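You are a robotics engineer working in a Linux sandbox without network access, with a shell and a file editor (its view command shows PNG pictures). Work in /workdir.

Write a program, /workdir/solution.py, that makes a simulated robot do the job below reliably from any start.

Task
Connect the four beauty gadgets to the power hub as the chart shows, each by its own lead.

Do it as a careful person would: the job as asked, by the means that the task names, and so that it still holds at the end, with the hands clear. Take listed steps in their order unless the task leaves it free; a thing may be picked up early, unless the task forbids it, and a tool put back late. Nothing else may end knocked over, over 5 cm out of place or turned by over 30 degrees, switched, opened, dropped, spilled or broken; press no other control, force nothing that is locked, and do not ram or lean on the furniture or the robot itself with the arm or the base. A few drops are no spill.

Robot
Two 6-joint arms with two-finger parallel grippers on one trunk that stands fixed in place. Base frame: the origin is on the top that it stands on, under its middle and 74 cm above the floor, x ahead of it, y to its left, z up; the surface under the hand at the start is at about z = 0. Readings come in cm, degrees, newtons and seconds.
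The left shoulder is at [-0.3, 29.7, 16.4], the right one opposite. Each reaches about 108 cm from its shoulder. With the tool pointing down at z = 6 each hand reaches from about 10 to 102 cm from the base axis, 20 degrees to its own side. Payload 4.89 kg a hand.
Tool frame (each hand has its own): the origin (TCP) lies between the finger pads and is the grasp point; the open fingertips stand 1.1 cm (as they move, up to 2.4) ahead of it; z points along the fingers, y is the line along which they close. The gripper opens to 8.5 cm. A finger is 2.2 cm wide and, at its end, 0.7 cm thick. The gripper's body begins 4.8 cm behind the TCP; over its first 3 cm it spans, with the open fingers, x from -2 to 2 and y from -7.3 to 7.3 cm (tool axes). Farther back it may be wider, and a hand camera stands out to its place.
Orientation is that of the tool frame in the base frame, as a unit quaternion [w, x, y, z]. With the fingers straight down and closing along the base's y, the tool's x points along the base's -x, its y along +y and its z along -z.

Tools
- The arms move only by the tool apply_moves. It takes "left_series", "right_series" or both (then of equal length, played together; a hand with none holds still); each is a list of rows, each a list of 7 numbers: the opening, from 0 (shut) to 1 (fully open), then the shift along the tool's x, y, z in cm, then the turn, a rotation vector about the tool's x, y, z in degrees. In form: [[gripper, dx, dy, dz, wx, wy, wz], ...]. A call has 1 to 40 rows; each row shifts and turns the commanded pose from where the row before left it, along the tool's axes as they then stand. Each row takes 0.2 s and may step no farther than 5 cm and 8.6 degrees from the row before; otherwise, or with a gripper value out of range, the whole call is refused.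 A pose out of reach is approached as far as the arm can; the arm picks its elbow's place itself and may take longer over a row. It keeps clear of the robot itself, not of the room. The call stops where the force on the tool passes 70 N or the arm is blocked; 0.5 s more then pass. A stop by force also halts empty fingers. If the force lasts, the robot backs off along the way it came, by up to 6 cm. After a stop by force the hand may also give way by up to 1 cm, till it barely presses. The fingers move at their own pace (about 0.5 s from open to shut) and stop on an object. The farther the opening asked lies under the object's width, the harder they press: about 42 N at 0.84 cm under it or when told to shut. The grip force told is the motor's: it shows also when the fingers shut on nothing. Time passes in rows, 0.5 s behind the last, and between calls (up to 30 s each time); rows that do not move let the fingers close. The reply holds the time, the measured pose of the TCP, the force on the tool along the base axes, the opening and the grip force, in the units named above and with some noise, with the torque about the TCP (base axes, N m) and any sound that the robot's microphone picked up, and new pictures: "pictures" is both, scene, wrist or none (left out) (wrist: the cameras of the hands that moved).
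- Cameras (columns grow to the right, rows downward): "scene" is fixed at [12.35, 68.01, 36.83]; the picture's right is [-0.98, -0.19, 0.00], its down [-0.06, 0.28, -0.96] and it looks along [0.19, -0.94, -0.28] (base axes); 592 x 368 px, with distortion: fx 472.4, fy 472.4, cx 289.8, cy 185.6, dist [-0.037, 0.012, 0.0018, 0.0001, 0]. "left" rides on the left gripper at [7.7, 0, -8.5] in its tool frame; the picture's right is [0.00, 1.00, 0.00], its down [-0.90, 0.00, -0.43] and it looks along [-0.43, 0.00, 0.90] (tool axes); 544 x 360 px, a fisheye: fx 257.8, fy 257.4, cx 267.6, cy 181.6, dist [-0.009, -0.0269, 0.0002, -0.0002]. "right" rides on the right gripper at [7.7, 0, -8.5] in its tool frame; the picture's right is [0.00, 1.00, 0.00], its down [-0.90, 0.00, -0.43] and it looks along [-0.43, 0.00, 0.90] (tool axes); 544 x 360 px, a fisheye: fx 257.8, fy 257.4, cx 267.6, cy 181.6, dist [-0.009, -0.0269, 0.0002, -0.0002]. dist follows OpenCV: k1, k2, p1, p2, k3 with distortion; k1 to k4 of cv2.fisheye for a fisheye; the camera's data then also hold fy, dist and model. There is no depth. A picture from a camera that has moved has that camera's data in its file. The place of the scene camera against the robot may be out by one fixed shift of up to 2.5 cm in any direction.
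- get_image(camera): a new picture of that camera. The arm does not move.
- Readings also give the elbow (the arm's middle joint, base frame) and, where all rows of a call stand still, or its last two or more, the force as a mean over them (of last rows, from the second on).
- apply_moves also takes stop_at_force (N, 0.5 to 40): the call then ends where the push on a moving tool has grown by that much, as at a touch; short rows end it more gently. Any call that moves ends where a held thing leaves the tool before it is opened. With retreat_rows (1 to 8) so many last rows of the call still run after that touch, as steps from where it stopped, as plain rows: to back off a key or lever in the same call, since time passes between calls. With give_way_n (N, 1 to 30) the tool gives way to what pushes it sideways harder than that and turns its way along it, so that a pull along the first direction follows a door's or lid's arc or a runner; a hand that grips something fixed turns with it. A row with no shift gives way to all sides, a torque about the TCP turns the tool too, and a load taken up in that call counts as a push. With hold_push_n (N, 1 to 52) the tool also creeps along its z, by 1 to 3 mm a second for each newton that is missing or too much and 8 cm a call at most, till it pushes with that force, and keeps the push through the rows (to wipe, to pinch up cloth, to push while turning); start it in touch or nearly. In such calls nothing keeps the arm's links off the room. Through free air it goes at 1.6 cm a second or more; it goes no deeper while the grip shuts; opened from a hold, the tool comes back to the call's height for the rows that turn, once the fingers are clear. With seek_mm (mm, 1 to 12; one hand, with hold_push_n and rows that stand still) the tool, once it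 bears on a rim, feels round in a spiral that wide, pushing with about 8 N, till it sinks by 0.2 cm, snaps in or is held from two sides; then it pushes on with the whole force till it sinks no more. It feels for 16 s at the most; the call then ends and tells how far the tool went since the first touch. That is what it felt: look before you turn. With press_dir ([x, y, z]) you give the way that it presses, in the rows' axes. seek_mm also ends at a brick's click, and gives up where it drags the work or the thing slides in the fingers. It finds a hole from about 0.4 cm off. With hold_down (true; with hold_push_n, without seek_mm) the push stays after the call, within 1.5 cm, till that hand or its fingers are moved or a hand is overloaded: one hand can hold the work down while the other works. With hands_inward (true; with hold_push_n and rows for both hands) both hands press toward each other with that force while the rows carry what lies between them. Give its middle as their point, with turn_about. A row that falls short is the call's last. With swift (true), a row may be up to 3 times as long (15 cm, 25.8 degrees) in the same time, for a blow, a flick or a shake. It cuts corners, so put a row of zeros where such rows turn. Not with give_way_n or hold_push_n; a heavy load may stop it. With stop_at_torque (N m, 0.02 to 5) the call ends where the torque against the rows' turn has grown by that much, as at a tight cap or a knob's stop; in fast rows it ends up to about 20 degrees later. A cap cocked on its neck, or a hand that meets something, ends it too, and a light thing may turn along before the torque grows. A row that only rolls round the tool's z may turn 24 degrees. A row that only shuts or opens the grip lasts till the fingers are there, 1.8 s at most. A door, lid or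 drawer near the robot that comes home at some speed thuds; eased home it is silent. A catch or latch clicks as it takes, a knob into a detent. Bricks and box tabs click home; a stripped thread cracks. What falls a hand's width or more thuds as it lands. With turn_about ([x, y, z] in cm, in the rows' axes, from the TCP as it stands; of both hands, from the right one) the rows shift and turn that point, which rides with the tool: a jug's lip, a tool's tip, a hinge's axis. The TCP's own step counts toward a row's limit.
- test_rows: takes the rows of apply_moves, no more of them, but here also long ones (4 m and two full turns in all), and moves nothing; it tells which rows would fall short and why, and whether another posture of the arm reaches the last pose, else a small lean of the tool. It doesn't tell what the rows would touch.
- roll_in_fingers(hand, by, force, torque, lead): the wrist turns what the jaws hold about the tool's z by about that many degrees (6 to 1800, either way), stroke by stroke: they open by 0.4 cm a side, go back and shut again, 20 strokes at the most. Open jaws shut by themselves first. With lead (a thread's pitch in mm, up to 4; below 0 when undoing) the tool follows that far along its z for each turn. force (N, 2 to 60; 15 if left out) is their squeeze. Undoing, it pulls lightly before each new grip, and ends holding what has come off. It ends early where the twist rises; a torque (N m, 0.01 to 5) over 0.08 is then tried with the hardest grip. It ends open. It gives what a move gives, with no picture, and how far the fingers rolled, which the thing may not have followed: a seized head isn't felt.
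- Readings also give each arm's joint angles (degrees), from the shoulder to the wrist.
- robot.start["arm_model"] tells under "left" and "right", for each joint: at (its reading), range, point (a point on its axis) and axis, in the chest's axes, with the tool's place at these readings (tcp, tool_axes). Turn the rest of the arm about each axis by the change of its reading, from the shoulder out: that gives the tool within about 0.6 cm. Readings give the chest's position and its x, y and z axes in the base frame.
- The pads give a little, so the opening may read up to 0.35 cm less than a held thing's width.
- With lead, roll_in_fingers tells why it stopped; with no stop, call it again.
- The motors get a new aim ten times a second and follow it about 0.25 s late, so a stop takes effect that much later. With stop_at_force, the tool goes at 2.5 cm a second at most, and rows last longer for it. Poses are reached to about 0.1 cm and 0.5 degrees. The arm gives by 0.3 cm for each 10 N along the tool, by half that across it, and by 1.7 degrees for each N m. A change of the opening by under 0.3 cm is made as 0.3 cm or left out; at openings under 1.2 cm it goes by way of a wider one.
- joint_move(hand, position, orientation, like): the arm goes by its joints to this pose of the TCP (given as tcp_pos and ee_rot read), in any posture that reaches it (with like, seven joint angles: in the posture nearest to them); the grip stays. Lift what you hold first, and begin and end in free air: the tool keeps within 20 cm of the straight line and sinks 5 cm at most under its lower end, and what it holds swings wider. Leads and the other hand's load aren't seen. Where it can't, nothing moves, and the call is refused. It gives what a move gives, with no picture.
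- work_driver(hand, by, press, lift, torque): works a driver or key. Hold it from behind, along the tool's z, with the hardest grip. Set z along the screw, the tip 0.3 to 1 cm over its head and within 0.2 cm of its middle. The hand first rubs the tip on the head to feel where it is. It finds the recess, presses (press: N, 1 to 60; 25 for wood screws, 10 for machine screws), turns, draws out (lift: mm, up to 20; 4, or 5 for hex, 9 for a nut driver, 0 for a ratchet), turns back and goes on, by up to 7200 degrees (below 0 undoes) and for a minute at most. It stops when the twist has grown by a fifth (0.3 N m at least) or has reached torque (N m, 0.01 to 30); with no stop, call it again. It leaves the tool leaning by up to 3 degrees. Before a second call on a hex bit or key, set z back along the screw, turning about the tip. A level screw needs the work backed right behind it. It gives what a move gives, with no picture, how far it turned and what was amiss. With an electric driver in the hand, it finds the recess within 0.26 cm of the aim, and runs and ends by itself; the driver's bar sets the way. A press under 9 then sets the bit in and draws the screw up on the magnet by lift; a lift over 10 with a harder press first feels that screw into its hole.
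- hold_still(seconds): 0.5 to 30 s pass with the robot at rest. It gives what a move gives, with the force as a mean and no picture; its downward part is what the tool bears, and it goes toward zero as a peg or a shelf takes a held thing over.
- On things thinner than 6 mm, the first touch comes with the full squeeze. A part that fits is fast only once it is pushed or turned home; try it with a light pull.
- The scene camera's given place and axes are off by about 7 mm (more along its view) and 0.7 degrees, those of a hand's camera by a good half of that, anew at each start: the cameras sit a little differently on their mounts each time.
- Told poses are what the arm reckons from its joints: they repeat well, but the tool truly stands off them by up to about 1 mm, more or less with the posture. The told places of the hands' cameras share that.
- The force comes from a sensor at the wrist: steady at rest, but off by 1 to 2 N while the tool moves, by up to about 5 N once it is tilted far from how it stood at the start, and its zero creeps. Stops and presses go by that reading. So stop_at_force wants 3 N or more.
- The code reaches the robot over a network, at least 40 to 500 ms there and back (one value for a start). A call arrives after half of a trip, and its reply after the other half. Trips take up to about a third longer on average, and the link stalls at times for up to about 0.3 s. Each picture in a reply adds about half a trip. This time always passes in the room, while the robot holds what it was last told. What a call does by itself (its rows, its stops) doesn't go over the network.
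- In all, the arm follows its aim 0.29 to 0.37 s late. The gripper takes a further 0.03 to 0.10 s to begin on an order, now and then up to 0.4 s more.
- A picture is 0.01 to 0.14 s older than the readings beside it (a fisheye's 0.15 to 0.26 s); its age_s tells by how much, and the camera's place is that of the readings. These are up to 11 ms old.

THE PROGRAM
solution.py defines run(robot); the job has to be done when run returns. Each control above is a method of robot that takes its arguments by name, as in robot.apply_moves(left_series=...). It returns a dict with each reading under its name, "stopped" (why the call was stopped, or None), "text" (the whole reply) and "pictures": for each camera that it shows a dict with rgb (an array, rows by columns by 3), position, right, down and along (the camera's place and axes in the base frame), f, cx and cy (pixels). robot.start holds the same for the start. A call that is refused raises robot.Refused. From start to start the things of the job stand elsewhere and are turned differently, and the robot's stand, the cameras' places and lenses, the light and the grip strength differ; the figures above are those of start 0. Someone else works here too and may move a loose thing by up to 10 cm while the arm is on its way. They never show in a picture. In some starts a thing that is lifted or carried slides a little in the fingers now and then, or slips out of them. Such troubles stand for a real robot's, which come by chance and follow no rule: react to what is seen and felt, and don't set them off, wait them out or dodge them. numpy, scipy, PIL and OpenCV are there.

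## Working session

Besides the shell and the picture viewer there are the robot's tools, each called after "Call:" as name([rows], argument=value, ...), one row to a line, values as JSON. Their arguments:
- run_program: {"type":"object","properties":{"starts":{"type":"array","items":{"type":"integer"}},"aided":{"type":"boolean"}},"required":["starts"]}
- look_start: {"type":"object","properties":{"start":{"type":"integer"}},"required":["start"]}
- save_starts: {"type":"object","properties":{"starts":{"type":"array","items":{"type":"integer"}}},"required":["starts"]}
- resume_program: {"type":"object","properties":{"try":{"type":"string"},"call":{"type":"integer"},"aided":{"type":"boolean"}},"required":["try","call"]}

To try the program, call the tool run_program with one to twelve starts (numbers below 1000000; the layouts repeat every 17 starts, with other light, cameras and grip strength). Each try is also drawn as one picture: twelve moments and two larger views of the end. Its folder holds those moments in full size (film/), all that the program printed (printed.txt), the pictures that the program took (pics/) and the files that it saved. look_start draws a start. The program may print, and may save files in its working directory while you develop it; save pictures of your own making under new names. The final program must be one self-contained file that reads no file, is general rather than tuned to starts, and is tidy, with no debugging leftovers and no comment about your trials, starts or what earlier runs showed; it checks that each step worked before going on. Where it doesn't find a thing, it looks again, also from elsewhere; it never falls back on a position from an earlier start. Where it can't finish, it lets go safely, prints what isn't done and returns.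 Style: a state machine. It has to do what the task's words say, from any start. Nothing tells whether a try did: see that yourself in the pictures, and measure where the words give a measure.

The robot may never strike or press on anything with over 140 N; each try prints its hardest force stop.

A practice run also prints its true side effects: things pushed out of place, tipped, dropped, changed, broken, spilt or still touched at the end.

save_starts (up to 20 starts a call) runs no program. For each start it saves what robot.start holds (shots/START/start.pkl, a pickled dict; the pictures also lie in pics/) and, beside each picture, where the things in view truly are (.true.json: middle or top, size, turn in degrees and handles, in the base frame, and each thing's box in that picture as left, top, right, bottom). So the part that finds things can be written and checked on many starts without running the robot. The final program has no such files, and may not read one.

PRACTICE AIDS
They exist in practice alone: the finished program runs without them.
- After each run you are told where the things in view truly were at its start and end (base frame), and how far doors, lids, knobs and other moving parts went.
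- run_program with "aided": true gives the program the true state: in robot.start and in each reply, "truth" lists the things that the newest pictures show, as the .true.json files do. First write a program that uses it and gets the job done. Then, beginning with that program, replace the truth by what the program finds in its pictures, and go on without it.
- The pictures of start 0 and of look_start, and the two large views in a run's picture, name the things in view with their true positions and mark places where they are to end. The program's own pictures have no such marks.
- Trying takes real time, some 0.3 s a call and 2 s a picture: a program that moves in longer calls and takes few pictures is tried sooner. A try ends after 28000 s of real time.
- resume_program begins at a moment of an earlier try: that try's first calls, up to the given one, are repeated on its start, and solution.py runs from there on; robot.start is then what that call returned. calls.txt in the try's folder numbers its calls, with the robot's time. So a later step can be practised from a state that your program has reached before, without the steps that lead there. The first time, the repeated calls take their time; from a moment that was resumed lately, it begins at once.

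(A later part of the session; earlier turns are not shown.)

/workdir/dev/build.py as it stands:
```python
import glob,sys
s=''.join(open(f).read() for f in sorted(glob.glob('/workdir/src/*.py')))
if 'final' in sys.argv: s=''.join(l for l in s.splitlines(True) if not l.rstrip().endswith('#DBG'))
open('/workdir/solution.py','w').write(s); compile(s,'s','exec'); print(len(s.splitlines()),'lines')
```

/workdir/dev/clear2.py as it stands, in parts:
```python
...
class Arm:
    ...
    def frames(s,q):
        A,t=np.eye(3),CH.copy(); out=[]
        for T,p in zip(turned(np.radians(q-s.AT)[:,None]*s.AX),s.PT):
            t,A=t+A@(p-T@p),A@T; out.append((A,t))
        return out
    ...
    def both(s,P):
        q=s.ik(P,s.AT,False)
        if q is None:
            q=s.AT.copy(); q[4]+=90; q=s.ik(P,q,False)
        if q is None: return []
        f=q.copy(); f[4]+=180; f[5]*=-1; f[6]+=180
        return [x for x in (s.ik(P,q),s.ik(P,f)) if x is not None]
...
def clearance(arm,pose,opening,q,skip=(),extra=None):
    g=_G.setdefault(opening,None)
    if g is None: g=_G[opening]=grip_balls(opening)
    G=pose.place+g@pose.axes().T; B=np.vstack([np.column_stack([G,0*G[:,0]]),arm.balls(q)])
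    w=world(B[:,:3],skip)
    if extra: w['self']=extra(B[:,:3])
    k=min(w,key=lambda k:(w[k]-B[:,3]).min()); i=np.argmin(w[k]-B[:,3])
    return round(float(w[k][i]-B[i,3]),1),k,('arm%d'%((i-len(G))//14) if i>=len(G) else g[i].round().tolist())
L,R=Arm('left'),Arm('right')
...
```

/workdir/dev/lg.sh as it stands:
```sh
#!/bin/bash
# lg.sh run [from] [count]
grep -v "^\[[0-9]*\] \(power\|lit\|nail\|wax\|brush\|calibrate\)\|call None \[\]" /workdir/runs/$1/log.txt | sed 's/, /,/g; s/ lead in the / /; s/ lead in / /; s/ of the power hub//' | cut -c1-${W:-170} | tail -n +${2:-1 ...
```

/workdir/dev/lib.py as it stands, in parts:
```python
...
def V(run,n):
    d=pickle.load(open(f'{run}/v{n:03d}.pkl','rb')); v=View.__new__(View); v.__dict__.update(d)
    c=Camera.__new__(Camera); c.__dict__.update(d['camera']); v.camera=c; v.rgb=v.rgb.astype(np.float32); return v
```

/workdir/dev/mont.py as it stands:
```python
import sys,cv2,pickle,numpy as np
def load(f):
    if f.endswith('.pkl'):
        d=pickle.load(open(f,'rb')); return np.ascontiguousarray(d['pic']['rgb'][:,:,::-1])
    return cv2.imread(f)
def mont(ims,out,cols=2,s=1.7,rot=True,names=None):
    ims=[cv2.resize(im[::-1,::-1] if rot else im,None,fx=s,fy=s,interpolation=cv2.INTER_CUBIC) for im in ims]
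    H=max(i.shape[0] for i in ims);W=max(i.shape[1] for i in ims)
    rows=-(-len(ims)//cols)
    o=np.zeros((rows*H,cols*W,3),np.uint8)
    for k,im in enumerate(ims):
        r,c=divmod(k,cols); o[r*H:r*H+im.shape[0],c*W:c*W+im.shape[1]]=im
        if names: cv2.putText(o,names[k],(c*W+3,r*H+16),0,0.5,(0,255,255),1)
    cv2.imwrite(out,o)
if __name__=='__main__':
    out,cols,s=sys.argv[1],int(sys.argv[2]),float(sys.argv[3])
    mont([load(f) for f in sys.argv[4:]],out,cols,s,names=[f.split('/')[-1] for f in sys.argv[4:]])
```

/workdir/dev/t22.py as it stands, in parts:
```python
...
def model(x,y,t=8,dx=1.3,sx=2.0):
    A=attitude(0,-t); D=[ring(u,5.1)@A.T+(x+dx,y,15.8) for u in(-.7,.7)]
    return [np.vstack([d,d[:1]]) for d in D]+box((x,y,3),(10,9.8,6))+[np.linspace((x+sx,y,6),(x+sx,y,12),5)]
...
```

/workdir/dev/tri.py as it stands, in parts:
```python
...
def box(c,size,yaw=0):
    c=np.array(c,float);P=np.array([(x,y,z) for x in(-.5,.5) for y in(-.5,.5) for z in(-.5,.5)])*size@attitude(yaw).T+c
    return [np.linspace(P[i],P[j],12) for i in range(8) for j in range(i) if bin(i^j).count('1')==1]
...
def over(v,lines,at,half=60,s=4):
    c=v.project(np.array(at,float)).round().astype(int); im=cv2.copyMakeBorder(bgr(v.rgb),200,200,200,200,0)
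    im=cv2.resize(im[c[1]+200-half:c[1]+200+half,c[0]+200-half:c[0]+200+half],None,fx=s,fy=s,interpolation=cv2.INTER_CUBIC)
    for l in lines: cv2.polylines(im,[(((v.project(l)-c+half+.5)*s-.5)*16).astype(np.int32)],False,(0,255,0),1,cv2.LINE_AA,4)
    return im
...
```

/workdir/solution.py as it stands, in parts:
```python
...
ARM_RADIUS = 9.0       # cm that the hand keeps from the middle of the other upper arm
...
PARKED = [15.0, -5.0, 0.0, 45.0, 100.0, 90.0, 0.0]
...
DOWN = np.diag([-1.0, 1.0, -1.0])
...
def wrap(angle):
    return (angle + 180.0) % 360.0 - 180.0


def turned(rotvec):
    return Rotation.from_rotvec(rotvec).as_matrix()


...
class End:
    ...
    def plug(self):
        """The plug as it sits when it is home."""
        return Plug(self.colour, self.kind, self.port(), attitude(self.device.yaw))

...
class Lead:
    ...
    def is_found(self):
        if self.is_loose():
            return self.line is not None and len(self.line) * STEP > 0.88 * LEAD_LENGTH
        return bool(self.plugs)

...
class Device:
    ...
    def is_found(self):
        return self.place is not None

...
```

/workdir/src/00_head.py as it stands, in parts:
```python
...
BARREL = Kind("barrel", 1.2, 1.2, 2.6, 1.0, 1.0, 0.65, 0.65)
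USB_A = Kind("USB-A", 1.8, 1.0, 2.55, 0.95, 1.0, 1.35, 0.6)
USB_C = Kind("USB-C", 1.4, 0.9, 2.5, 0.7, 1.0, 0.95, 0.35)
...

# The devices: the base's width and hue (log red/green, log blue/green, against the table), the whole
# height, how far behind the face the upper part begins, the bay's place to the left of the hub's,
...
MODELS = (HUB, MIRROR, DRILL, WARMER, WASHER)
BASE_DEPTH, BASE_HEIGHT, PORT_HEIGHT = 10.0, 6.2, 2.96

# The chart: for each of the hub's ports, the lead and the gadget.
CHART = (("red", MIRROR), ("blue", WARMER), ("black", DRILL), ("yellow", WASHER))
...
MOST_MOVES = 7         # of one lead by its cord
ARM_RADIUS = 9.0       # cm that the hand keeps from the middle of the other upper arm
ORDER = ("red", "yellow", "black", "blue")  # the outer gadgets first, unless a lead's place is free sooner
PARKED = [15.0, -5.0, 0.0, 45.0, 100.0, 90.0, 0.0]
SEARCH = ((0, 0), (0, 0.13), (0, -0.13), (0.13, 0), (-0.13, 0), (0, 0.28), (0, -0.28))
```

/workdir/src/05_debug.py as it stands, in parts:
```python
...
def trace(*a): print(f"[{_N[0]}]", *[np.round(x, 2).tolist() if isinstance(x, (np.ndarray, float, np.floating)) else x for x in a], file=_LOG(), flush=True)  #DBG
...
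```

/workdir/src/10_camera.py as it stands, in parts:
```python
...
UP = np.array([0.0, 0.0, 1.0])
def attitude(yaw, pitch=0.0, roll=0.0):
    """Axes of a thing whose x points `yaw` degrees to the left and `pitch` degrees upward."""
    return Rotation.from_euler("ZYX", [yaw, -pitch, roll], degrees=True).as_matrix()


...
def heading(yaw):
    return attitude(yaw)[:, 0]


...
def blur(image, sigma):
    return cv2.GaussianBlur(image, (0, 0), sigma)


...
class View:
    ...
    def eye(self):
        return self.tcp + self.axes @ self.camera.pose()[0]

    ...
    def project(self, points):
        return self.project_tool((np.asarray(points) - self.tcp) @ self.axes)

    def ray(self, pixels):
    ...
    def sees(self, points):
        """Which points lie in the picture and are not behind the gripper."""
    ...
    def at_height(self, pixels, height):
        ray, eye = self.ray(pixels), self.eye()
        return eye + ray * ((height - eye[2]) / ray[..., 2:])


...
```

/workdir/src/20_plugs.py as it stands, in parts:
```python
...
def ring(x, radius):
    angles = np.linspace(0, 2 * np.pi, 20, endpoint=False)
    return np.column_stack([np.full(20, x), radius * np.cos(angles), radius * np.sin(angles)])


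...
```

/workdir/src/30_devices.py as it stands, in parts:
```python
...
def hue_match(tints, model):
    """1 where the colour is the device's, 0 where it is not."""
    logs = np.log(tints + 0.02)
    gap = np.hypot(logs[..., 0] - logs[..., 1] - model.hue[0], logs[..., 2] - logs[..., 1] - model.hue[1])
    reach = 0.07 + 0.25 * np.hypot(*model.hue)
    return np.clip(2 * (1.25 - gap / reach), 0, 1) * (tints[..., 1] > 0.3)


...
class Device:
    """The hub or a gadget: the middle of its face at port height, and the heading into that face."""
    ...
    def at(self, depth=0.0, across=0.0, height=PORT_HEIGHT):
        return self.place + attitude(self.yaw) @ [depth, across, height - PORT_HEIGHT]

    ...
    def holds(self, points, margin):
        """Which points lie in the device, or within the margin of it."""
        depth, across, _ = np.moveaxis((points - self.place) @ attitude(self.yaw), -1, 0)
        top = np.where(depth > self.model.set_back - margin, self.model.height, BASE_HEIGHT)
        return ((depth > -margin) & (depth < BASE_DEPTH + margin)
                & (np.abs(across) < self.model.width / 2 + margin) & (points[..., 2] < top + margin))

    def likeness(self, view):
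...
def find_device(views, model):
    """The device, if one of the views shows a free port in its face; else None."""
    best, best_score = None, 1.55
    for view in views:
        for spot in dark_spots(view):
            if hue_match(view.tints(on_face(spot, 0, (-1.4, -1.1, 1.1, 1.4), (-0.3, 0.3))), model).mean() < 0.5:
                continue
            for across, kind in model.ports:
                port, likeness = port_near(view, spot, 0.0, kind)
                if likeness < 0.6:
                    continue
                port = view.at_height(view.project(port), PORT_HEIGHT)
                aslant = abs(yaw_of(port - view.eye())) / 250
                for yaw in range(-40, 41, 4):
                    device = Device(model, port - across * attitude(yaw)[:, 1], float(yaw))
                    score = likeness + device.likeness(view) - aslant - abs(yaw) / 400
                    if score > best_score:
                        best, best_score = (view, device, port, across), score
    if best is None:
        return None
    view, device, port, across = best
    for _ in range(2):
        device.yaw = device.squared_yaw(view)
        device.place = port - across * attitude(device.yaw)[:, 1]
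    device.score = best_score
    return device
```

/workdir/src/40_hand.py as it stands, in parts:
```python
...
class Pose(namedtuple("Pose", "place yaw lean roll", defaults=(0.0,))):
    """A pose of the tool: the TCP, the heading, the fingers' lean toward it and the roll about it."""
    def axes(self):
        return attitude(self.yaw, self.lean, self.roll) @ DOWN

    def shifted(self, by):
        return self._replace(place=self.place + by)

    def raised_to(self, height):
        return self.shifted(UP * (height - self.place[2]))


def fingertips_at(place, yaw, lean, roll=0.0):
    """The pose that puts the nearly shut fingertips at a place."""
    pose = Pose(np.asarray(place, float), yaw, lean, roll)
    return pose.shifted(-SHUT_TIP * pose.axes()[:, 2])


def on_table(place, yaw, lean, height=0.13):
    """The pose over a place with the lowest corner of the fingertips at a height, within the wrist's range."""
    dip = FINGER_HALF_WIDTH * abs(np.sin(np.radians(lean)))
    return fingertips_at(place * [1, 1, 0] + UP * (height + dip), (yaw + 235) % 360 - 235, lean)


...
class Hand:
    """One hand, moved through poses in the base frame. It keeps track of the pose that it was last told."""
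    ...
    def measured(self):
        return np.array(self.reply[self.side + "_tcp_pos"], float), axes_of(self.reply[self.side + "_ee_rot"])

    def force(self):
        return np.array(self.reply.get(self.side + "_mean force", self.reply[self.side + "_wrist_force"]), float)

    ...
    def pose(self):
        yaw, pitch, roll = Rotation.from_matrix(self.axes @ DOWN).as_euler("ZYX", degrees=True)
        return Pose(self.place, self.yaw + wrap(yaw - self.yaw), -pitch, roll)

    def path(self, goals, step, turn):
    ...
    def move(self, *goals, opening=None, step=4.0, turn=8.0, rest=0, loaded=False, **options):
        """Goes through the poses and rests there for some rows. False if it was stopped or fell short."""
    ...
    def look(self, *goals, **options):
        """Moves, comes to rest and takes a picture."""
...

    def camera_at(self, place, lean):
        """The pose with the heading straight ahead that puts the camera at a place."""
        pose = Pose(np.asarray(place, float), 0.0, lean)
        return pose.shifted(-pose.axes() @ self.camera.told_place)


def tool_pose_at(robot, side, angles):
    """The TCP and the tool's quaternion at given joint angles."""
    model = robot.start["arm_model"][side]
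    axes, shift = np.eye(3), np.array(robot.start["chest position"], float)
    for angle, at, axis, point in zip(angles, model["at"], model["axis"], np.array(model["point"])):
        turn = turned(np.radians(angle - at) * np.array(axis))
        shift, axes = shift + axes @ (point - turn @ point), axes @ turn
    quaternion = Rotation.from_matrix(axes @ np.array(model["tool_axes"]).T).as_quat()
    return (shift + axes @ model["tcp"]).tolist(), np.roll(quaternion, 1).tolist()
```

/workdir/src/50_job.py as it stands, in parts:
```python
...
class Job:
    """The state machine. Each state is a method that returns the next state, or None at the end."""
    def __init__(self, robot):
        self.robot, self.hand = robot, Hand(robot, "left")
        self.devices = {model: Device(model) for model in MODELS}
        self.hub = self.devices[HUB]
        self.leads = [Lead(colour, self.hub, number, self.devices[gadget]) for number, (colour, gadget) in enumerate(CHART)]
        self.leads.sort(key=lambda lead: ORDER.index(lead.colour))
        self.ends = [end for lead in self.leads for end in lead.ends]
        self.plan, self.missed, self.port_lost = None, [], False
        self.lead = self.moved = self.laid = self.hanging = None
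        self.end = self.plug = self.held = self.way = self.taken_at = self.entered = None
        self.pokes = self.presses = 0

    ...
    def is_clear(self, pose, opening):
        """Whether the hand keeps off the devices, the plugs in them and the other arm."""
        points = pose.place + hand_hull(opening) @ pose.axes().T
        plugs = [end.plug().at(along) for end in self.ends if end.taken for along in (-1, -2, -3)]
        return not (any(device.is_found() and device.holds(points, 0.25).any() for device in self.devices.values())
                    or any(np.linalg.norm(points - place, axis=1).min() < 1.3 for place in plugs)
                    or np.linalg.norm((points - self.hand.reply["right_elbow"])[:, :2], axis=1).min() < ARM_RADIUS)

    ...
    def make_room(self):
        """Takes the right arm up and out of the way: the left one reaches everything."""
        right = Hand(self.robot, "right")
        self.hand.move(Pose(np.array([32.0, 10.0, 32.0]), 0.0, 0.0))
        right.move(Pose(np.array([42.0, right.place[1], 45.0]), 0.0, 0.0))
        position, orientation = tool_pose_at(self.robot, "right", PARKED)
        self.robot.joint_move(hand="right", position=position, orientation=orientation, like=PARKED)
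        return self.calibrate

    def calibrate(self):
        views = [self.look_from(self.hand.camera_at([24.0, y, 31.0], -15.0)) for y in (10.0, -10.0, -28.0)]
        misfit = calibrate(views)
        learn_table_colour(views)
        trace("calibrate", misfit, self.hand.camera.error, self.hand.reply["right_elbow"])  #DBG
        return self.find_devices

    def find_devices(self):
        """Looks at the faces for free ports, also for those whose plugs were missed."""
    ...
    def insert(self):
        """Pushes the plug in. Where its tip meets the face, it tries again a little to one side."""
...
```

```bash
cd /workdir && cat > dev/t25.py <<'E'
from clear2 import *
def hold(p,yaw,lean,z,roll=0):
    P=fingertips_at(np.array([p[0],p[1],z+1.1*abs(np.sin(np.radians(lean)))]),yaw,lean,roll); return P.shifted(heading(yaw)*1.1*np.cos(np.radians(lean))*(abs(lean)>35)*np.sign(lean))
def cl(arm,P,op,skip,br=1):
    qs=[q for q in arm.both(P) if q[5]*br>0]
    return clearance(arm,P,op,qs[0],skip) if qs else (-9,'reach')
if __name__=='__main__':
  for lean in (40,45,50,55):
    for yaw in (-95,-98,-101):
        a=[cl(L,hold((64.6,y),yaw,lean,11.1),8.5,('drill',)) for y in (-6.4,-4,-2,0,3)]
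        b=[cl(L,hold((x,y),yaw,lean,z),2,('drill',)) for x,y,z in ((66,-6.4,12),(66.3,-6.4,14),(66.3,-2,14),(66.3,4,14),(66.5,18,14),(66.5,18,11))]
        print(lean,yaw,' '.join(f'{c[0]:4.1f}{c[1][:3]}' for c in a),'|',' '.join(f'{c[0]:4.1f}{c[1][:3]}' for c in b))
  print('drill top')
  for turn in (25,35,45):
    for lean in (0,6,12):
        print(turn,lean,[cl(L,hold(p,turn+d,lean,z),4,('drill',))[:2] for p,z,d in (((66.5,18),12,-8),((66.5,18),35,0),((49.8,3),12,0),((49.8,3),14,0),((44,3),14,0))])
  print('mirror')
  for lean in (20,30,40):
    for ro in (9,-9):
        P=hold((61.3,11.6),-90+np.sign(ro)*lean*.14,lean,16,ro); print(lean,ro,P.axes()[:,1].round(3),[cl(L,P.shifted(np.array(s)),4.5,('mirror',))[:2] for s in ((0,0,0),(0,3,6),(0,4,8),(-12.3,4.2,0),(-24,4.2,2))])
  for y in (-13.5,-5.5):
    for x in (60,62.5):
        P=hold((x+.8,y),180+5*(y>-9),-80,11.2); print(x,y,cl(R,P,5.,('wax',),-1),cl(R,P.shifted(.5*UP),2.,('wax',),-1),cl(R,P.shifted([-6,0,0]),5.,('wax',),-1),cl(R,P.shifted([-12,0,1]),5.,('wax',),-1))
  print([q.round() for q in R.both(hold((42,-13.5),180,-80,22))],[q.round() for q in R.both(hold((48,-13.5),180,-80,12))])
E
cd dev && time python3 t25.py
```

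```text
40 -95 -0.7boa  0.5leg  0.3leg  0.3leg  0.7leg | -0.3boa -0.4boa  1.6wal  1.6wal  1.4wal  1.4wal
40 -98 -0.5boa  0.7leg  0.5leg  0.6leg  1.0leg | -0.2boa -0.3boa  1.4wal  1.4wal  1.2wal  1.2wal
40 -101 -0.5boa  1.0leg  0.7leg  0.8leg  1.3leg | -0.2boa -0.2boa  0.8wal  0.8wal  0.6wal  0.6wal
45 -95  1.1boa  0.4leg  0.3leg  0.6leg  1.0leg |  1.3boa  1.3boa  1.6wal  1.6wal  1.4wal  1.4wal
45 -98  1.1leg  0.8leg  0.6leg  0.8leg  1.3boa |  1.4boa  1.3wal  1.3wal  1.3wal  1.1wal  1.1wal
45 -101  1.2boa  1.1leg  0.8leg  0.9leg  1.6boa |  0.7wal  0.4wal  0.4wal  0.4wal  0.2wal  0.2wal
50 -95  0.8leg  0.5leg  0.4leg  0.7leg  1.3boa |  1.9wal  1.6wal  1.6wal  1.6wal  1.4wal  1.4wal
50 -98  1.0leg  0.7leg  0.7leg  0.8leg  1.6boa |  1.5wal  1.2wal  1.2wal  1.2wal  1.0wal  1.0wal
50 -101  1.5leg  1.0leg  1.0leg  1.0leg  1.7leg |  0.3wal  0.0wal  0.0wal  0.0wal -0.1wal -0.1wal
55 -95 -0.1mir  0.4leg  0.5leg  0.7leg  1.6boa |  1.4mir  1.5wal  1.5wal  1.5wal  1.3wal  1.3wal
55 -98  1.1leg  0.8leg  0.9leg  0.9leg  1.7leg |  1.3wal  1.0wal  1.0wal  1.0wal  0.8wal  0.8wal
55 -101  1.4wal  1.1leg  1.1leg  1.1leg  1.4wal |  0.0wal -0.3wal -0.3wal -0.3wal -0.5wal -0.5wal
drill top
25 0 [(2.1, 'wall'), (2.1, 'wall'), (0.7, 'board'), (1.2, 'board'), (4.8, 'mirror')]
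25 6 [(3.2, 'wall'), (3.1, 'wall'), (1.9, 'board'), (2.4, 'board'), (5.3, 'mirror')]
25 12 [(4.1, 'board'), (4.2, 'wall'), (2.7, 'board'), (3.1, 'board'), (5.8, 'mirror')]
35 0 [(2.1, 'wall'), (2.3, 'wall'), (0.8, 'board'), (1.4, 'board'), (5.4, 'mirror')]
35 6 [(3.1, 'wall'), (3.2, 'wall'), (1.6, 'board'), (2.2, 'board'), (5.9, 'mirror')]
35 12 [(3.0, 'board'), (4.2, 'wall'), (2.1, 'board'), (2.6, 'board'), (6.3, 'mirror')]
45 0 [(2.3, 'wall'), (2.3, 'wall'), (0.3, 'board'), (0.8, 'board'), (6.1, 'mirror')]
45 6 [(2.0, 'board'), (2.9, 'wall'), (0.9, 'board'), (1.5, 'board'), (6.5, 'mirror')]
45 12 [(1.1, 'board'), (3.6, 'wall'), (1.6, 'board'), (2.1, 'board'), (6.8, 'mirror')]
mirror
20 9 [0.984 0.102 0.147] [(1.4, 'board'), (4.8, 'board'), (5.7, 'board'), (7.7, 'board'), (11.2, 'pyj')]
20 -9 [ 0.984 -0.102 -0.147] [(2.2, 'board'), (4.1, 'wall'), (4.1, 'wall'), (7.1, 'board'), (10.5, 'pyj')]
30 9 [0.979 0.15  0.135] [(3.0, 'board'), (5.2, 'board'), (6.1, 'board'), (6.6, 'pyj'), (10.7, 'pyj')]
30 -9 [ 0.979 -0.15  -0.135] [(3.4, 'wall'), (3.4, 'wall'), (3.4, 'wall'), (6.6, 'pyj'), (9.4, 'pyj')]
40 9 [0.973 0.196 0.12 ] [(2.5, 'board'), (4.3, 'board'), (5.2, 'board'), (4.5, 'pyj'), (10.5, 'pyj')]
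40 -9 [ 0.973 -0.196 -0.12 ] [(2.7, 'wall'), (2.7, 'wall'), (2.7, 'wall'), (4.4, 'pyj'), (7.3, 'pyj')]
60 -13.5 (1.2, 'board', [2.0, -6.0, -4.0]) (0.7, 'board', [2.0, -5.0, -4.0]) (2.1, 'hub', [-6.0, -2.0, -8.0]) (5.9, 'hub', [-2.0, -4.0, -1.0])
62.5 -13.5 (0.7, 'board', [2.0, -7.0, -6.0]) (0.2, 'board', [2.0, -6.0, -6.0]) (2.0, 'board', [2.0, -4.0, -1.0]) (4.1, 'hub', [-6.0, -2.0, -8.0])
60 -5.5 (1.0, 'board', [2.0, 6.0, -4.0]) (0.6, 'board', [2.0, 5.0, -4.0]) (2.1, 'hub', [-6.0, -2.0, -8.0]) (4.3, 'drill', [1.0, -3.0, 2.0])
62.5 -5.5 (0.6, 'board', [2.0, 7.0, -7.0]) (0.1, 'board', [2.0, 6.0, -7.0]) (1.6, 'drill', [2.0, -7.0, -6.0]) (3.8, 'drill', [2.0, -5.0, -2.0])
[array([  44.,   21.,    0.,  145.,  242.,  133., -170.]), array([  44.,   -5.,    0.,  128.,   19., -134.,   10.])] [array([  36.,   44.,    0.,  139.,  260.,  126., -173.]), array([  37.,   10.,    0.,  131.,   39., -126.,    7.])]
real	0m1.438s
user	0m1.542s
sys	0m0.065s
```

```bash
cd /workdir && for r in 015_start3 015_start5 015_start6 015_start7 015_start26; do echo "== $r $(grep -c '== move' runs/$r/log.txt) moves, $(ls runs/$r/v*.pkl | wc -l) views"; dev/lg.sh $r 1 999 | grep -E "GONE|PUT DOWN|PRESS|NO |NOT |MISSED|DROPPED|call|seated|push [1-9]" | grep -v "joint 3 at its end" | cut -c1-150 | head -12; done; cat > dev/t26.py <<'E'
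from t25 import *
for p in (4,6,8):
    print(p,[cl(R,hold((x+.8,y),180+5*(y>-9),p-90,11.15+dz),op,('wax',),-1)[:2] for x,y,dz,op in ((60,-13.5,0,5.5),(62.5,-6,0.3,2.),(62.5,-6,0,4.))])
def park(q):
    q=np.array(q,float); F=R.frames(q); print(q,[ (F[k][0]@R.PT[k]+F[k][1]).round().tolist() for k in (1,3,4,5)],R.fk(q)[0].round())
park([15,-5,0,45,100,90,0]);park([70,-5,0,35,60,90,0]);park([70,-5,0,45,100,90,0])
E
cd dev; python3 t26.py
```

```text
== 015_start3 6 moves, 80 views
[36] call  ['left hand out of reach,approached as far as the arm can: row 21 (row 21: the arm would meet the other arm; sh',"left joints allow a turn 
[66] call 4 (left hand): force changed by as much as was asked; the commanded po ["left joints allow a turn about the tool's z of: [290.0,-50.0]"] [10
== 015_start5 4 moves, 70 views
[11] call 1 (left hand): force changed by as much as was asked; the commanded po ["left joints allow a turn about the tool's z of: [130.0,-120.0]"] [8
[31] call 5 (left hand): force changed by as much as was asked; the commanded po ["left joints allow a turn about the tool's z of: [0.0,-20.0]"] [14.6
== 015_start6 4 moves, 71 views
[27] PRESS HOME 0.77 fit 0.94 yaw 0.07 droop 3.86 [0.77,0.05,0.03]
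== 015_start7 4 moves, 71 views
[11] call 5 (left hand): force changed by as much as was asked; the commanded po ["left joints allow a turn about the tool's z of: [160.0,-190.0]"] [1
[39] PRESS HOME 0.73 fit 0.87 yaw 0.04 droop 8.39 [0.87,0.04,-0.0]
== 015_start26 5 moves, 89 views
[36] call  ['left hand out of reach,approached as far as the arm can: row 20 (row 20: the arm would meet the other arm; sh',"left joints allow a turn 
[68] PUT DOWN [30.0,-12.0,2.92] on edge False
4 [(0.9, 'hub'), (1.2, 'hub'), (0.9, 'hub')]
6 [(1.3, 'hub'), (1.0, 'board'), (1.3, 'board')]
8 [(1.4, 'board'), (0.7, 'board'), (1.0, 'board')]
[ 15.  -5.   0.  45. 100.  90.   0.] [[2.0, -29.0, 16.0], [2.0, -42.0, 59.0], [27.0, -36.0, 89.0], [23.0, -23.0, 89.0]] [ 48. -17.  85.]
[70. -5.  0. 35. 60. 90.  0.] [[-7.0, -37.0, 16.0], [4.0, -45.0, 59.0], [11.0, -27.0, 93.0], [-1.0, -22.0, 93.0]] [ 6. -3. 77.]
[ 70.  -5.   0.  45. 100.  90.   0.] [[-7.0, -37.0, 16.0], [4.0, -45.0, 59.0], [13.0, -22.0, 89.0], [1.0, -17.0, 89.0]] [10.  7. 85.]
```

```bash
cd /workdir
python3 - <<'E'
import re
p='/workdir/src/00_head.py'; s=open(p).read()
a=s.index('# The devices:'); b=s.index('BASE_DEPTH,')
s=s[:a]+'''# The devices: the base's width and hue (log red/green, log blue/green, against the table), the bay's place
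# to the left of the hub's, the ports (place to the left of the face's middle, kind of plug), the upper part
# (its middle behind and to the left of the face's, its half depth and half width, its top) and the handle
# (its place, the height of the fingertips on it, its width, and the heading, lean and roll of a hand from above).
Model = namedtuple("Model", "name width hue bay ports top handle", defaults=(None,))
Top = namedtuple("Top", "depth across half_depth half_width height")
Handle = namedtuple("Handle", "depth across height width yaw lean roll")
HUB = Model("power hub", 15.6, (-0.09, 0.19), 0.0, ((5.4, BARREL), (1.8, USB_A), (-1.8, BARREL), (-5.4, USB_A)),
            Top(5.0, 0.0, 5.0, 7.8, 6.2))
MIRROR = Model("lit mirror", 9.8, (-0.09, 0.16), 24.3, ((0.0, BARREL),),
               Top(6.3, 0.0, 1.6, 5.1, 20.9), Handle(6.4, 0.0, 15.8, 1.5, -85.5, 30.0, -9.2))
DRILL = Model("nail drill", 8.8, (0.30, 0.29), 13.7, ((0.0, BARREL),),
              Top(7.3, -2.2, 1.2, 1.2, 18.8), Handle(7.3, -2.2, 11.1, 1.7, 35.0, 10.0, 0.0))
WARMER = Model("wax warmer", 9.2, (0.07, 0.54), -13.9, ((0.0, USB_C),),
               Top(5.0, 0.0, 4.2, 4.2, 12.5), Handle(5.0, 0.0, 11.1, 1.95, 0.0, 10.0, 0.0))
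WASHER = Model("brush washer", 9.2, (-0.59, 0.04), -24.5, ((0.0, USB_C),),
               Top(5.0, 0.0, 4.0, 4.0, 14.2))
MODELS = (HUB, MIRROR, DRILL, WARMER, WASHER)
'''+s[b:]
s=s.replace('''# The chart: for each''','''# Behind the devices, in cm behind and to the left of the middle of the hub's face: the rail's back, the wall,
# and the left edge of the chart, which stands on legs over the strip between them.
RAIL, WALL, CHART_EDGE = 11.2, 32.5, 16.5

# The chart: for each''')
s=s.replace('PARKED = [15.0, -5.0, 0.0, 45.0, 100.0, 90.0, 0.0]','''PARKED = [55.0, -5.0, 0.0, 45.0, 100.0, 90.0, 0.0]        # the right arm's joints, out of the way
REACHING = [40.0, 0.0, 0.0, 130.0, 25.0, -130.0, 10.0]    # and with the hand level under its wrist''')
s=s.replace("keeps from the middle of the other upper arm","keeps from the middle of the other arm's base").replace("ARM_RADIUS = 9.0 ","ARM_RADIUS = 10.0")
open(p,'w').write(s)

p='/workdir/src/30_devices.py'; s=open(p).read()
s=s.replace('''        top = np.where(depth > self.model.set_back - margin, self.model.height, BASE_HEIGHT)
        return ((depth > -margin) & (depth < BASE_DEPTH + margin)
                & (np.abs(across) < self.model.width / 2 + margin) & (points[..., 2] < top + margin))
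''','''        top = self.model.top
        height = np.where(depth > top.depth - top.half_depth - margin, top.height, BASE_HEIGHT)
        return ((depth > -margin) & (depth < BASE_DEPTH + margin)
                & (np.abs(across) < self.model.width / 2 + margin) & (points[..., 2] < height + margin))

    def handle(self):
        return self.at(*self.model.handle[:3])

    def hold(self):
        """The pose of a hand that holds the gadget from above."""
        handle = self.model.handle
        return on_table(self.handle(), self.yaw + handle.yaw, handle.lean, handle.height)._replace(roll=handle.roll)

    def solids(self):
        """The corners of the base, which are cut off, and those of the upper part."""
        top, half, cut = self.model.top, np.array([BASE_DEPTH, self.model.width]) / 2, 0.7
        plan = np.array([(half - less) * (x, y) for less in ((cut, 0), (0, cut)) for x in (-1, 1) for y in (-1, 1)])
        rounds = ring(0, 1)[:, 1:] * top[2:4] + top[:2]
        solids = ([(*point, z) for point in plan + (half[0], 0) for z in (0.1, BASE_HEIGHT - 0.3)],
                  [(*point, z) for point in rounds for z in (BASE_HEIGHT, top.height)])
        return [self.place + (solid - PORT_HEIGHT * UP) @ attitude(self.yaw).T for solid in solids]
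''')
s+='''

class Shade:
    """Where one view shows a device's colour, to be matched with the outline of its base."""

    def __init__(self, view, model):
        pixels = np.stack(np.meshgrid(*map(np.arange, view.rgb.shape[1::-1])), -1)
        self.view, self.seen = view, view.sees(view.eye() + 30 * view.ray(pixels))
        self.own = hue_match(blur(view.rgb, 0.7) / view.camera.table_colour, model)

    def match(self, device):
        """How many pixels speak for the device in this place, less those against it; and how many could."""
        hulls = [cv2.convexHull(self.view.project(solid).astype(np.float32))[:, 0] for solid in device.solids()]
        low = np.maximum(np.vstack(hulls).min(0) - 1, 0).astype(int)
        high = np.maximum(np.vstack(hulls).max(0) + 2, low).astype(int)
        patch = np.s_[low[1]:high[1], low[0]:high[0]]
        own, seen = self.own[patch], self.seen[patch]
        if not own.size:
            return 0.0, 0.0
        base, top = (cv2.fillConvexPoly(np.zeros(own.shape, np.uint8), ((hull - low) * 16).astype(np.int32), 255,
                                        cv2.LINE_AA, 4) * seen / 255 for hull in hulls)
        bare = base * (1 - top)
        return np.sum((bare + top) * own - bare * (1 - own)), np.sum(bare + top * own)


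def find_by_outline(views, model, middles):
    """The device, if the views show its base near one of these places for its middle; else None."""
    shades = [Shade(view, model) for view in views]

    def placed(x, y, yaw):
        return Device(model, np.array([x, y, PORT_HEIGHT]) - heading(yaw) * BASE_DEPTH / 2, yaw)

    def match(pose):
        return np.sum([shade.match(placed(*pose)) for shade in shades], 0)

    best = max(((x, y, 0.0) for x, y in middles), key=lambda pose: match(pose)[0])
    steps = np.array(list(itertools.product((0, -1, 1), repeat=3))) * [1, 1, 8]
    for size in (1, 1, 1, 0.5, 0.5, 0.25, 0.25, 0.12, 0.12, 0.06):
        best = max(best + size * steps, key=lambda pose: match(pose)[0])
    score, most = match(best)
    trace("outline", model.name, best, score / (most + 1), round(most))  #DBG
    return placed(*best) if score > 0.5 * most + 100 else None
'''
s=s.replace("    device.score = best_score\n","    device.score = best_score  #DBG\n")
open(p,'w').write(s)
E
cat > dev/t27.py <<'E'
import sys,time; sys.path.insert(0,'/workdir/dev')
from tri import *
import lib
lib.trace=lambda *a:print(*[np.round(x,2) if not isinstance(x,str) else x for x in a])
for S,ns in ((a,(10,)),(b,(10,)),(b,(9,10)),(a,(9,10))):
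    for m in (MIRROR,DRILL,WARMER,WASHER):
        t=time.time(); d=find_by_outline([S[n] for n in ns],m,[(x,y) for x in np.arange(59,69,2.) for y in np.arange(-35,30,2.)]); print('   ',d is not None,round(time.time()-t,1))
E
python3 dev/t27.py
```

```text
outline lit mirror [ 67.26  33.68 -38.4 ] 1.0 17991
    True 0.2
outline nail drill [59.25 -4.63 -2.56] 0.34 2280
    False 0.2
outline wax warmer [ 54.2   31.63 -25.44] 1.0 4471
    True 0.2
outline brush washer [60. 31.  0.] 0.0 0
    False 0.2
outline lit mirror [ 66.32  33.8  -38.4 ] 1.0 19495
    True 0.2
outline nail drill [ 67.99 -39.5    8.96] -1.0 768
    False 0.2
outline wax warmer [ 54.2   31.69 -23.44] 1.0 5199
    True 0.2
outline brush washer [60. 31.  0.] 0.0 0
    False 0.2
outline lit mirror [ 66.45  33.8  -38.4 ] 0.87 31771
    True 0.4
outline nail drill [ 55.75 -39.8    0.96] -1.0 1478
    False 0.3
outline wax warmer [ 54.2   31.62 -27.04] 1.0 11659
    True 0.3
outline brush washer [ 54.2  -39.8    2.48] -0.69 1304
    False 0.3
outline lit mirror [ 67.26  33.8  -38.4 ] 0.87 29778
    True 0.4
outline nail drill [59.62 -4.75  4.48] 0.32 4096
    False 0.3
outline wax warmer [ 54.2   31.44 -28.  ] 1.0 10326
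    True 0.3
outline brush washer [ 54.75 -39.8   -0.48] -0.98 1244
    False 0.3
```

```bash
cd /workdir && python3 - <<'E'
p='/workdir/src/40_hand.py'; s=open(p).read()
s=s.replace('''    def camera_at(self, place, lean):
        """The pose with the heading straight ahead that puts the camera at a place."""
        pose = Pose(np.asarray(place, float), 0.0, lean)
''','''    def swing(self, pose, like):
        """Goes to a pose by the joints, in the posture nearest to the given joint angles."""
        orientation = np.roll(Rotation.from_matrix(pose.axes()).as_quat(), 1)
        self.reply = self.robot.joint_move(hand=self.side, position=pose.place.tolist(),
                                           orientation=orientation.tolist(), like=like)
        (self.place, self.axes), self.yaw = self.measured(), pose.yaw

    def pose_at(self, angles):
        """The tool's pose at given joint angles."""
        model = self.robot.start["arm_model"][self.side]
        axes, shift = np.eye(3), np.array(self.robot.start["chest position"], float)
        for angle, at, axis, point in zip(angles, model["at"], model["axis"], np.array(model["point"])):
            turn = turned(np.radians(angle - at) * np.array(axis))
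            shift, axes = shift + axes @ (point - turn @ point), axes @ turn
        return pose_of(shift + axes @ model["tcp"], axes @ np.array(model["tool_axes"]).T)

    def camera_at(self, place, lean, yaw=0.0):
        """The pose that puts the camera at a place."""
        pose = Pose(np.asarray(place, float), yaw, lean)
''')
s=s[:s.index('\n\ndef tool_pose_at')]
s=s.replace('''        yaw, pitch, roll = Rotation.from_matrix(self.axes @ DOWN).as_euler("ZYX", degrees=True)
        return Pose(self.place, self.yaw + wrap(yaw - self.yaw), -pitch, roll)
''','''        return pose_of(self.place, self.axes, self.yaw)
''')
s=s.replace('''def fingertips_at(''','''def pose_of(place, axes, near=0.0):
    """The pose with these tool axes, its heading counted within half a turn of another."""
    yaw, pitch, roll = Rotation.from_matrix(axes @ DOWN).as_euler("ZYX", degrees=True)
    return Pose(place, near + wrap(yaw - near), -pitch, roll)


def fingertips_at(''',1)
open(p,'w').write(s)
p='/workdir/src/50_job.py'; s=open(p).read()
s=s.replace('''self.robot, self.hand = robot, Hand(robot, "left")''','''self.robot, self.hand, self.right = robot, Hand(robot, "left"), Hand(robot, "right")''')
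s=s.replace('''        right = Hand(self.robot, "right")
        self.hand.move(Pose(np.array([32.0, 10.0, 32.0]), 0.0, 0.0))
        right.move(Pose(np.array([42.0, right.place[1], 45.0]), 0.0, 0.0))
        position, orientation = tool_pose_at(self.robot, "right", PARKED)
        self.robot.joint_move(hand="right", position=position, orientation=orientation, like=PARKED)
''','''        self.hand.move(Pose(np.array([32.0, 10.0, 32.0]), 0.0, 0.0))
        self.right.move(Pose(np.array([42.0, self.right.place[1], 45.0]), 0.0, 0.0))
        self.right.swing(self.right.pose_at(PARKED), PARKED)
''')
s=s.replace('''np.linalg.norm((points - self.hand.reply["right_elbow"])[:, :2], axis=1).min() < ARM_RADIUS)''','''np.linalg.norm((points - other_arm)[:, :2], axis=1).min() < ARM_RADIUS)''')
s=s.replace('''        plugs = [end.plug().at(along) for end in self.ends if end.taken for along in (-1, -2, -3)]
''','''        plugs = [end.plug().at(along) for end in self.ends if end.taken for along in (-1, -2, -3)]
        other_arm = self.robot.start["arm_model"]["right"]["point"][0]
''')
open(p,'w').write(s)
E
cat > dev/exp5.py <<'E'

def run(robot):
    j=Job(robot); j.make_room(); j.calibrate(); h=j.hand; j.find_devices()
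    h.move(Pose(np.array([40.,24,36]),-45,15))
    h.look(h.camera_at([65.5,33,35],20,-95))
    h.look(h.camera_at([66,32,28],20,-95))
    if j.devices[MIRROR].is_found(): h.look(h.camera_at([66,22,26],20,-95))
    h.look(h.camera_at([65.5,33,35],20,-95))
    h.move(Pose(np.array([45.,26,38]),-45,15))
    r=j.right
    print(r.reply['right_joint angles'])
    P=Pose(np.array([44.,-13.5,24]),180,-84)
    r.swing(P,REACHING); print(r.reply['right_joint angles'],r.measured()[0],r.reply['stopped'])
    r.move(P.raised_to(13.5),P.shifted([4,0,-11]),opening=5.5); print(r.reply['right_joint angles'],r.measured()[0],r.reply['stopped'],r.force())
    robot.get_image(camera='scene')
    r.move(P); r.swing(r.pose_at(PARKED),PARKED); print(r.reply['right_joint angles'],r.measured()[0],r.reply['stopped'])
E
python3 dev/build.py && cat dev/exp5.py >> solution.py
```

```text
1463 lines
```

Call:
run_program(starts=[2,4,12])

```text
start 2: the program ran to its end; ended at 48 s after 20 calls; force stops 0; side effects: none; picture: runs/018_start2/film.png
truly, at the start (base frame, cm): red lead middle [27.9, 3.3, 0.2]; red plug middle [38.3, -0.1, 0.6], turned -92.0 degrees; red plug middle [38.6, 6.7, 0.6], turned -92.0 degrees; blue lead middle [19.0, 10.1, 0.2]; blue plug middle [29.1, 14.5, 0.5], turned -85.0 degrees; blue plug middle [29.6, 7.7, 0.5], turned -85.0 degrees; black lead middle [25.3, -32.1, 0.2]; black plug middle [36.3, -33.0, 0.6], turned -77.0 degrees; black plug middle [34.7, -26.4, 0.6], turned -77.0 degrees; yellow lead middle [26.1, -15.0, 0.2]; yellow plug middle [36.0, -10.2, 0.5], turned -82.0 degrees; yellow plug middle [36.8, -17.0, 0.5], turned -82.0 degrees; brush washer middle [47.5, -33.0, 7.1], turned -90.0 degrees; wax warmer middle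 [47.5, -22.4, 6.3], turned -90.0 degrees; lit mirror middle [47.5, 15.8, 10.5], turned -90.0 degrees; power hub middle [47.5, -8.5, 3.1], turned -90.0 degrees
truly, at the end (base frame, cm): red lead middle [27.9, 3.3, 0.2]; red plug middle [38.3, -0.1, 0.6], turned -92.0 degrees; red plug middle [38.6, 6.7, 0.6], turned -92.0 degrees; blue lead middle [19.0, 10.1, 0.2]; blue plug middle [29.1, 14.5, 0.5], turned -85.0 degrees; blue plug middle [29.6, 7.7, 0.5], turned -85.0 degrees; black lead middle [25.3, -32.1, 0.2]; black plug middle [36.3, -33.0, 0.6], turned -77.0 degrees; black plug middle [34.7, -26.4, 0.6], turned -77.0 degrees; yellow lead middle [26.1, -15.0, 0.2]; yellow plug middle [36.0, -10.2, 0.5], turned -82.0 degrees; yellow plug middle [36.8, -17.0, 0.5], turned -82.0 degrees; lit mirror middle [47.5, 15.8, 10.5], turned -90.0 degrees; purple pyjama top middle [52.8, 34.8, 4.4], its own corners (two of the hem, then the upper outer ends) [[62.2, 35.6, 0.4], [51.8, 32.9, 0.2], [60.9, 47.6, 1.2], [59.7, 28.8, 0.1]], the middle of its top edge [41.8, 37.9, 0.4], 12% lying open
[55.1, -4.8, 0.0, 44.7, 99.6, 90.2, 0.0]
[38.8, -2.9, 0.0, 127.8, 27.2, -128.5, 4.8] [ 44.03 -13.55  23.97] None
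[34.5, 13.5, 0.0, 131.9, 48.3, -124.4, 4.1] [ 47.93 -13.47  13.01] None [-1.9  2.1 -0.2]
[54.9, -4.9, 0.0, 44.7, 99.8, 90.0, -0.2] [22.29  4.54 85.38] None

start 4: the program ran to its end; ended at 47 s after 20 calls; force stops 0; side effects: none; picture: runs/018_start4/film.png
truly, at the start (base frame, cm): red lead middle [26.5, -4.4, 0.5]; red plug middle [36.5, -8.9, 0.6], turned -94.0 degrees; red plug middle [37.0, -2.1, 0.6], turned -94.0 degrees; blue lead middle [16.4, 6.4, 0.2]; blue plug middle [27.4, 6.1, 0.5], turned -110.0 degrees; blue plug middle [25.0, -0.3, 0.5], turned -110.0 degrees; black lead middle [17.3, -26.4, 0.2]; black plug middle [27.5, -30.6, 0.6], turned -95.0 degrees; black plug middle [28.0, -23.8, 0.6], turned -95.0 degrees; yellow lead middle [26.4, -13.6, 0.2]; yellow plug middle [37.4, -14.0, 0.5], turned -110.0 degrees; yellow plug middle [35.0, -20.3, 0.5], turned -110.0 degrees; brush washer middle [47.5, -33.0, 7.1], turned -90.0 degrees; nail drill middle [47.5, 5.2, 9.4], turned -90.0 degrees; lit mirror middle [47.5, 15.8, 10.5], turned -90.0 degrees; wax warmer middle [60.7, -13.3, 6.3], turned -99.0 degrees
truly, at the end (base frame, cm): red lead middle [26.5, -4.4, 0.5]; red plug middle [36.5, -8.9, 0.6], turned -94.0 degrees; red plug middle [37.0, -2.1, 0.6], turned -94.0 degrees; blue lead middle [16.4, 6.4, 0.2]; blue plug middle [27.4, 6.1, 0.5], turned -110.0 degrees; blue plug middle [25.0, -0.3, 0.5], turned -110.0 degrees; black lead middle [17.3, -26.4, 0.2]; black plug middle [27.5, -30.6, 0.6], turned -95.0 degrees; black plug middle [28.0, -23.8, 0.6], turned -95.0 degrees; yellow lead middle [26.4, -13.6, 0.2]; yellow plug middle [37.4, -14.0, 0.5], turned -110.0 degrees; yellow plug middle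 [35.0, -20.3, 0.5], turned -110.0 degrees; lit mirror middle [47.5, 15.8, 10.5], turned -90.0 degrees; purple pyjama top middle [52.8, 34.7, 4.4], its own corners (two of the hem, then the upper outer ends) [[62.2, 35.5, 0.4], [51.8, 32.9, 0.2], [60.9, 47.6, 1.2], [59.7, 28.8, 0.1]], the middle of its top edge [41.8, 37.9, 0.4], 12% lying open; nail drill middle [47.5, 5.2, 9.4], turned -90.0 degrees
[55.2, -4.8, 0.0, 44.6, 99.6, 90.4, -0.1]
[38.8, -2.8, 0.0, 127.8, 27.2, -128.5, 5.0] [ 44.03 -13.52  23.96] None
[34.5, 13.5, 0.0, 131.9, 48.3, -124.5, 3.7] [ 48.02 -13.48  13.1 ] None [ 3.1 -1.8 -0.5]
[55.1, -5.0, 0.0, 45.1, 100.1, 90.3, 0.2] [22.22  4.53 85.37] None

start 12: the program ran to its end; ended at 44 s after 19 calls; force stops 0; side effects: none; picture: runs/018_start12/film.png
truly, at the start (base frame, cm): red lead middle [26.4, 2.4, 0.2]; red plug middle [36.9, -0.9, 0.6], turned -90.0 degrees; red plug middle [36.9, 5.9, 0.6], turned -90.0 degrees; blue lead middle [19.0, 15.3, 0.2]; blue plug middle [30.0, 16.2, 0.5], turned -103.0 degrees; blue plug middle [28.3, 9.6, 0.5], turned -103.0 degrees; black lead middle [27.0, -29.6, 0.2]; black plug middle [38.0, -30.6, 0.6], turned -77.0 degrees; black plug middle [36.5, -24.0, 0.6], turned -77.0 degrees; yellow lead middle [22.8, -13.3, 0.2]; yellow plug middle [33.3, -9.7, 0.5], turned -89.0 degrees; yellow plug middle [33.3, -16.5, 0.5], turned -89.0 degrees; nail drill middle [47.5, 5.2, 9.4], turned -90.0 degrees; power hub middle [47.5, -8.5, 3.1], turned -90.0 degrees; lit mirror middle [59.8, 11.6, 10.5], turned -91.0 degrees; wax warmer middle [59.8, -13.6, 6.3], turned -93.0 degrees
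truly, at the end (base frame, cm): red lead middle [26.4, 2.4, 0.2]; red plug middle [36.9, -0.9, 0.6], turned -90.0 degrees; red plug middle [36.9, 5.9, 0.6], turned -90.0 degrees; blue lead middle [19.0, 15.3, 0.2]; blue plug middle [30.0, 16.2, 0.5], turned -103.0 degrees; blue plug middle [28.3, 9.6, 0.5], turned -103.0 degrees; black lead middle [27.0, -29.6, 0.2]; black plug middle [38.0, -30.6, 0.6], turned -77.0 degrees; black plug middle [36.5, -24.0, 0.6], turned -77.0 degrees; yellow lead middle [22.8, -13.3, 0.2]; yellow plug middle [33.3, -9.7, 0.5], turned -89.0 degrees; yellow plug middle [33.3, -16.5, 0.5], turned -89.0 degrees; purple pyjama top middle [52.8, 34.8, 4.4], its own corners (two of the hem, then the upper outer ends) [[62.2, 35.6, 0.4], [51.8, 32.9, 0.2], [60.9, 47.6, 1.2], [59.7, 28.8, 0.1]], the middle of its top edge [41.8, 37.9, 0.4], 12% lying open; lit mirror middle [59.8, 11.6, 10.5], turned -91.0 degrees; nail drill middle [47.5, 5.2, 9.4], turned -90.0 degrees
[55.3, -4.7, 0.0, 44.4, 99.5, 90.5, 0.3]
[38.8, -2.8, 0.0, 127.7, 27.2, -128.5, 4.7] [ 44.05 -13.51  24.01] None
[34.6, 13.5, 0.0, 131.8, 47.9, -124.4, 4.4] [ 47.98 -13.46  13.03] None [ 0.   0.2 -1.6]
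[55.0, -4.9, 0.0, 44.8, 99.9, 89.9, 0.1] [22.23  4.58 85.36] None
```

```bash
cd /workdir && python3 - <<'E'
p='/workdir/src/30_devices.py'; s=open(p).read()
s=s.replace('''    def __init__(self, view, model):
        pixels = np.stack(np.meshgrid(*map(np.arange, view.rgb.shape[1::-1])), -1)
        self.view, self.seen = view, view.sees(view.eye() + 30 * view.ray(pixels))
''','''    def __init__(self, view, model, low, high):
        pixels = np.stack(np.meshgrid(*map(np.arange, view.rgb.shape[1::-1])), -1)
        table = view.at_height(pixels, 0.0)[..., :2]
        self.view = view
        self.seen = view.sees(view.eye() + 30 * view.ray(pixels)) & ((table > low) & (table < high)).all(-1)
''')
s=s.replace('''def find_by_outline(views, model, middles):
    """The device, if the views show its base near one of these places for its middle; else None."""
    shades = [Shade(view, model) for view in views]
''','''def find_by_outline(views, model, low, high):
    """The device, if the views show its base on the part of the table between two corners; else None."""
    shades = [Shade(view, model, np.subtract(low, (6, 12)), high) for view in views]
    middles = itertools.product(*(np.arange(a + 5, b - 4, 2.0) for a, b in zip(low, high)))
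''')
open(p,'w').write(s)
E
cat > dev/t27.py <<'E'
import sys,time; sys.path.insert(0,'/workdir/dev')
from tri import *
import lib
lib.trace=lambda *a:print(*[np.round(x,2) if not isinstance(x,str) else x for x in a])
ims=[]
for st,truth in ((2,'drill 59.5 -4.2 0'),(4,'wax 60.7 -13.3 -9'),(12,'mirror 59.8 11.6 -1, wax 59.8 -13.6 -3')):
    r=f'/workdir/runs/018_start{st}'; print(truth)
    for ns in ((7,),(8,),(9,),(7,9)) if st<12 else ((7,),(8,),(7,8)):
        vs=[V(r,n) for n in ns]
        for m in ({2:DRILL,4:WARMER,12:MIRROR}[st],)+((MIRROR,WARMER,DRILL)if len(ns)>1 else()):
            d=find_by_outline(vs,m,(53.7,-40),(74.5,26))
            if d and ns in((7,),(9,)) or d and st==12 and ns==(8,):
                sh=Shade(vs[0],m,(47,-52),(74.5,26)); v=vs[0]; im=over(v,[np.array(x) for x in box(d.at(5,0,3),(10,m.width,6),d.yaw)],d.at(5,0,4),73,3)
                v.rgb=np.dstack([sh.own*255,sh.own*sh.seen*255,sh.own*sh.seen*255]); ims+=[im,over(v,[],d.at(5,0,4),73,3)]
mont(ims,'/workdir/view/m.png',4,.7)
E
python3 dev/t27.py
```

```text
drill 59.5 -4.2 0
outline nail drill [59.63 -4.31 -1.52] 0.42 2820
outline nail drill [59.52 -4.44 -2.  ] 0.42 3365
outline nail drill [59.52 -4.44 -2.96] 0.55 5317
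outline nail drill [59.57 -4.44 -2.48] 0.5 8134
outline lit mirror [ 73.5 -39.8   2. ] -0.58 957
outline wax warmer [ 73.5 -39.8   2. ] -1.0 914
outline nail drill [59.57 -4.44 -2.48] 0.5 8134
wax 60.7 -13.3 -9
outline wax warmer [ 60.33 -14.25  -6.96] 0.91 2006
outline wax warmer [ 60.45 -14.43  -6.  ] 0.93 2459
outline wax warmer [ 60.39 -14.13  -7.44] 0.94 3686
outline wax warmer [ 60.39 -14.19  -6.48] 0.93 5683
outline lit mirror [ 58.01 -34.25  -3.52] 0.17 2508
outline wax warmer [ 60.39 -14.19  -6.48] 0.93 5683
outline nail drill [ 73.5  -39.8    2.48] -1.0 919
mirror 59.8 11.6 -1, wax 59.8 -13.6 -3
outline lit mirror [59.95 11.   -1.52] 0.9 6405
outline lit mirror [59.89 10.94  1.52] 0.91 9426
outline lit mirror [59.95 10.94  0.  ] 0.91 15766
outline lit mirror [59.95 10.94  0.  ] 0.91 15766
outline wax warmer [ 59.95 -14.75  -1.04] 0.43 4017
outline nail drill [ 73.5 -39.8   2. ] -1.0 766
```

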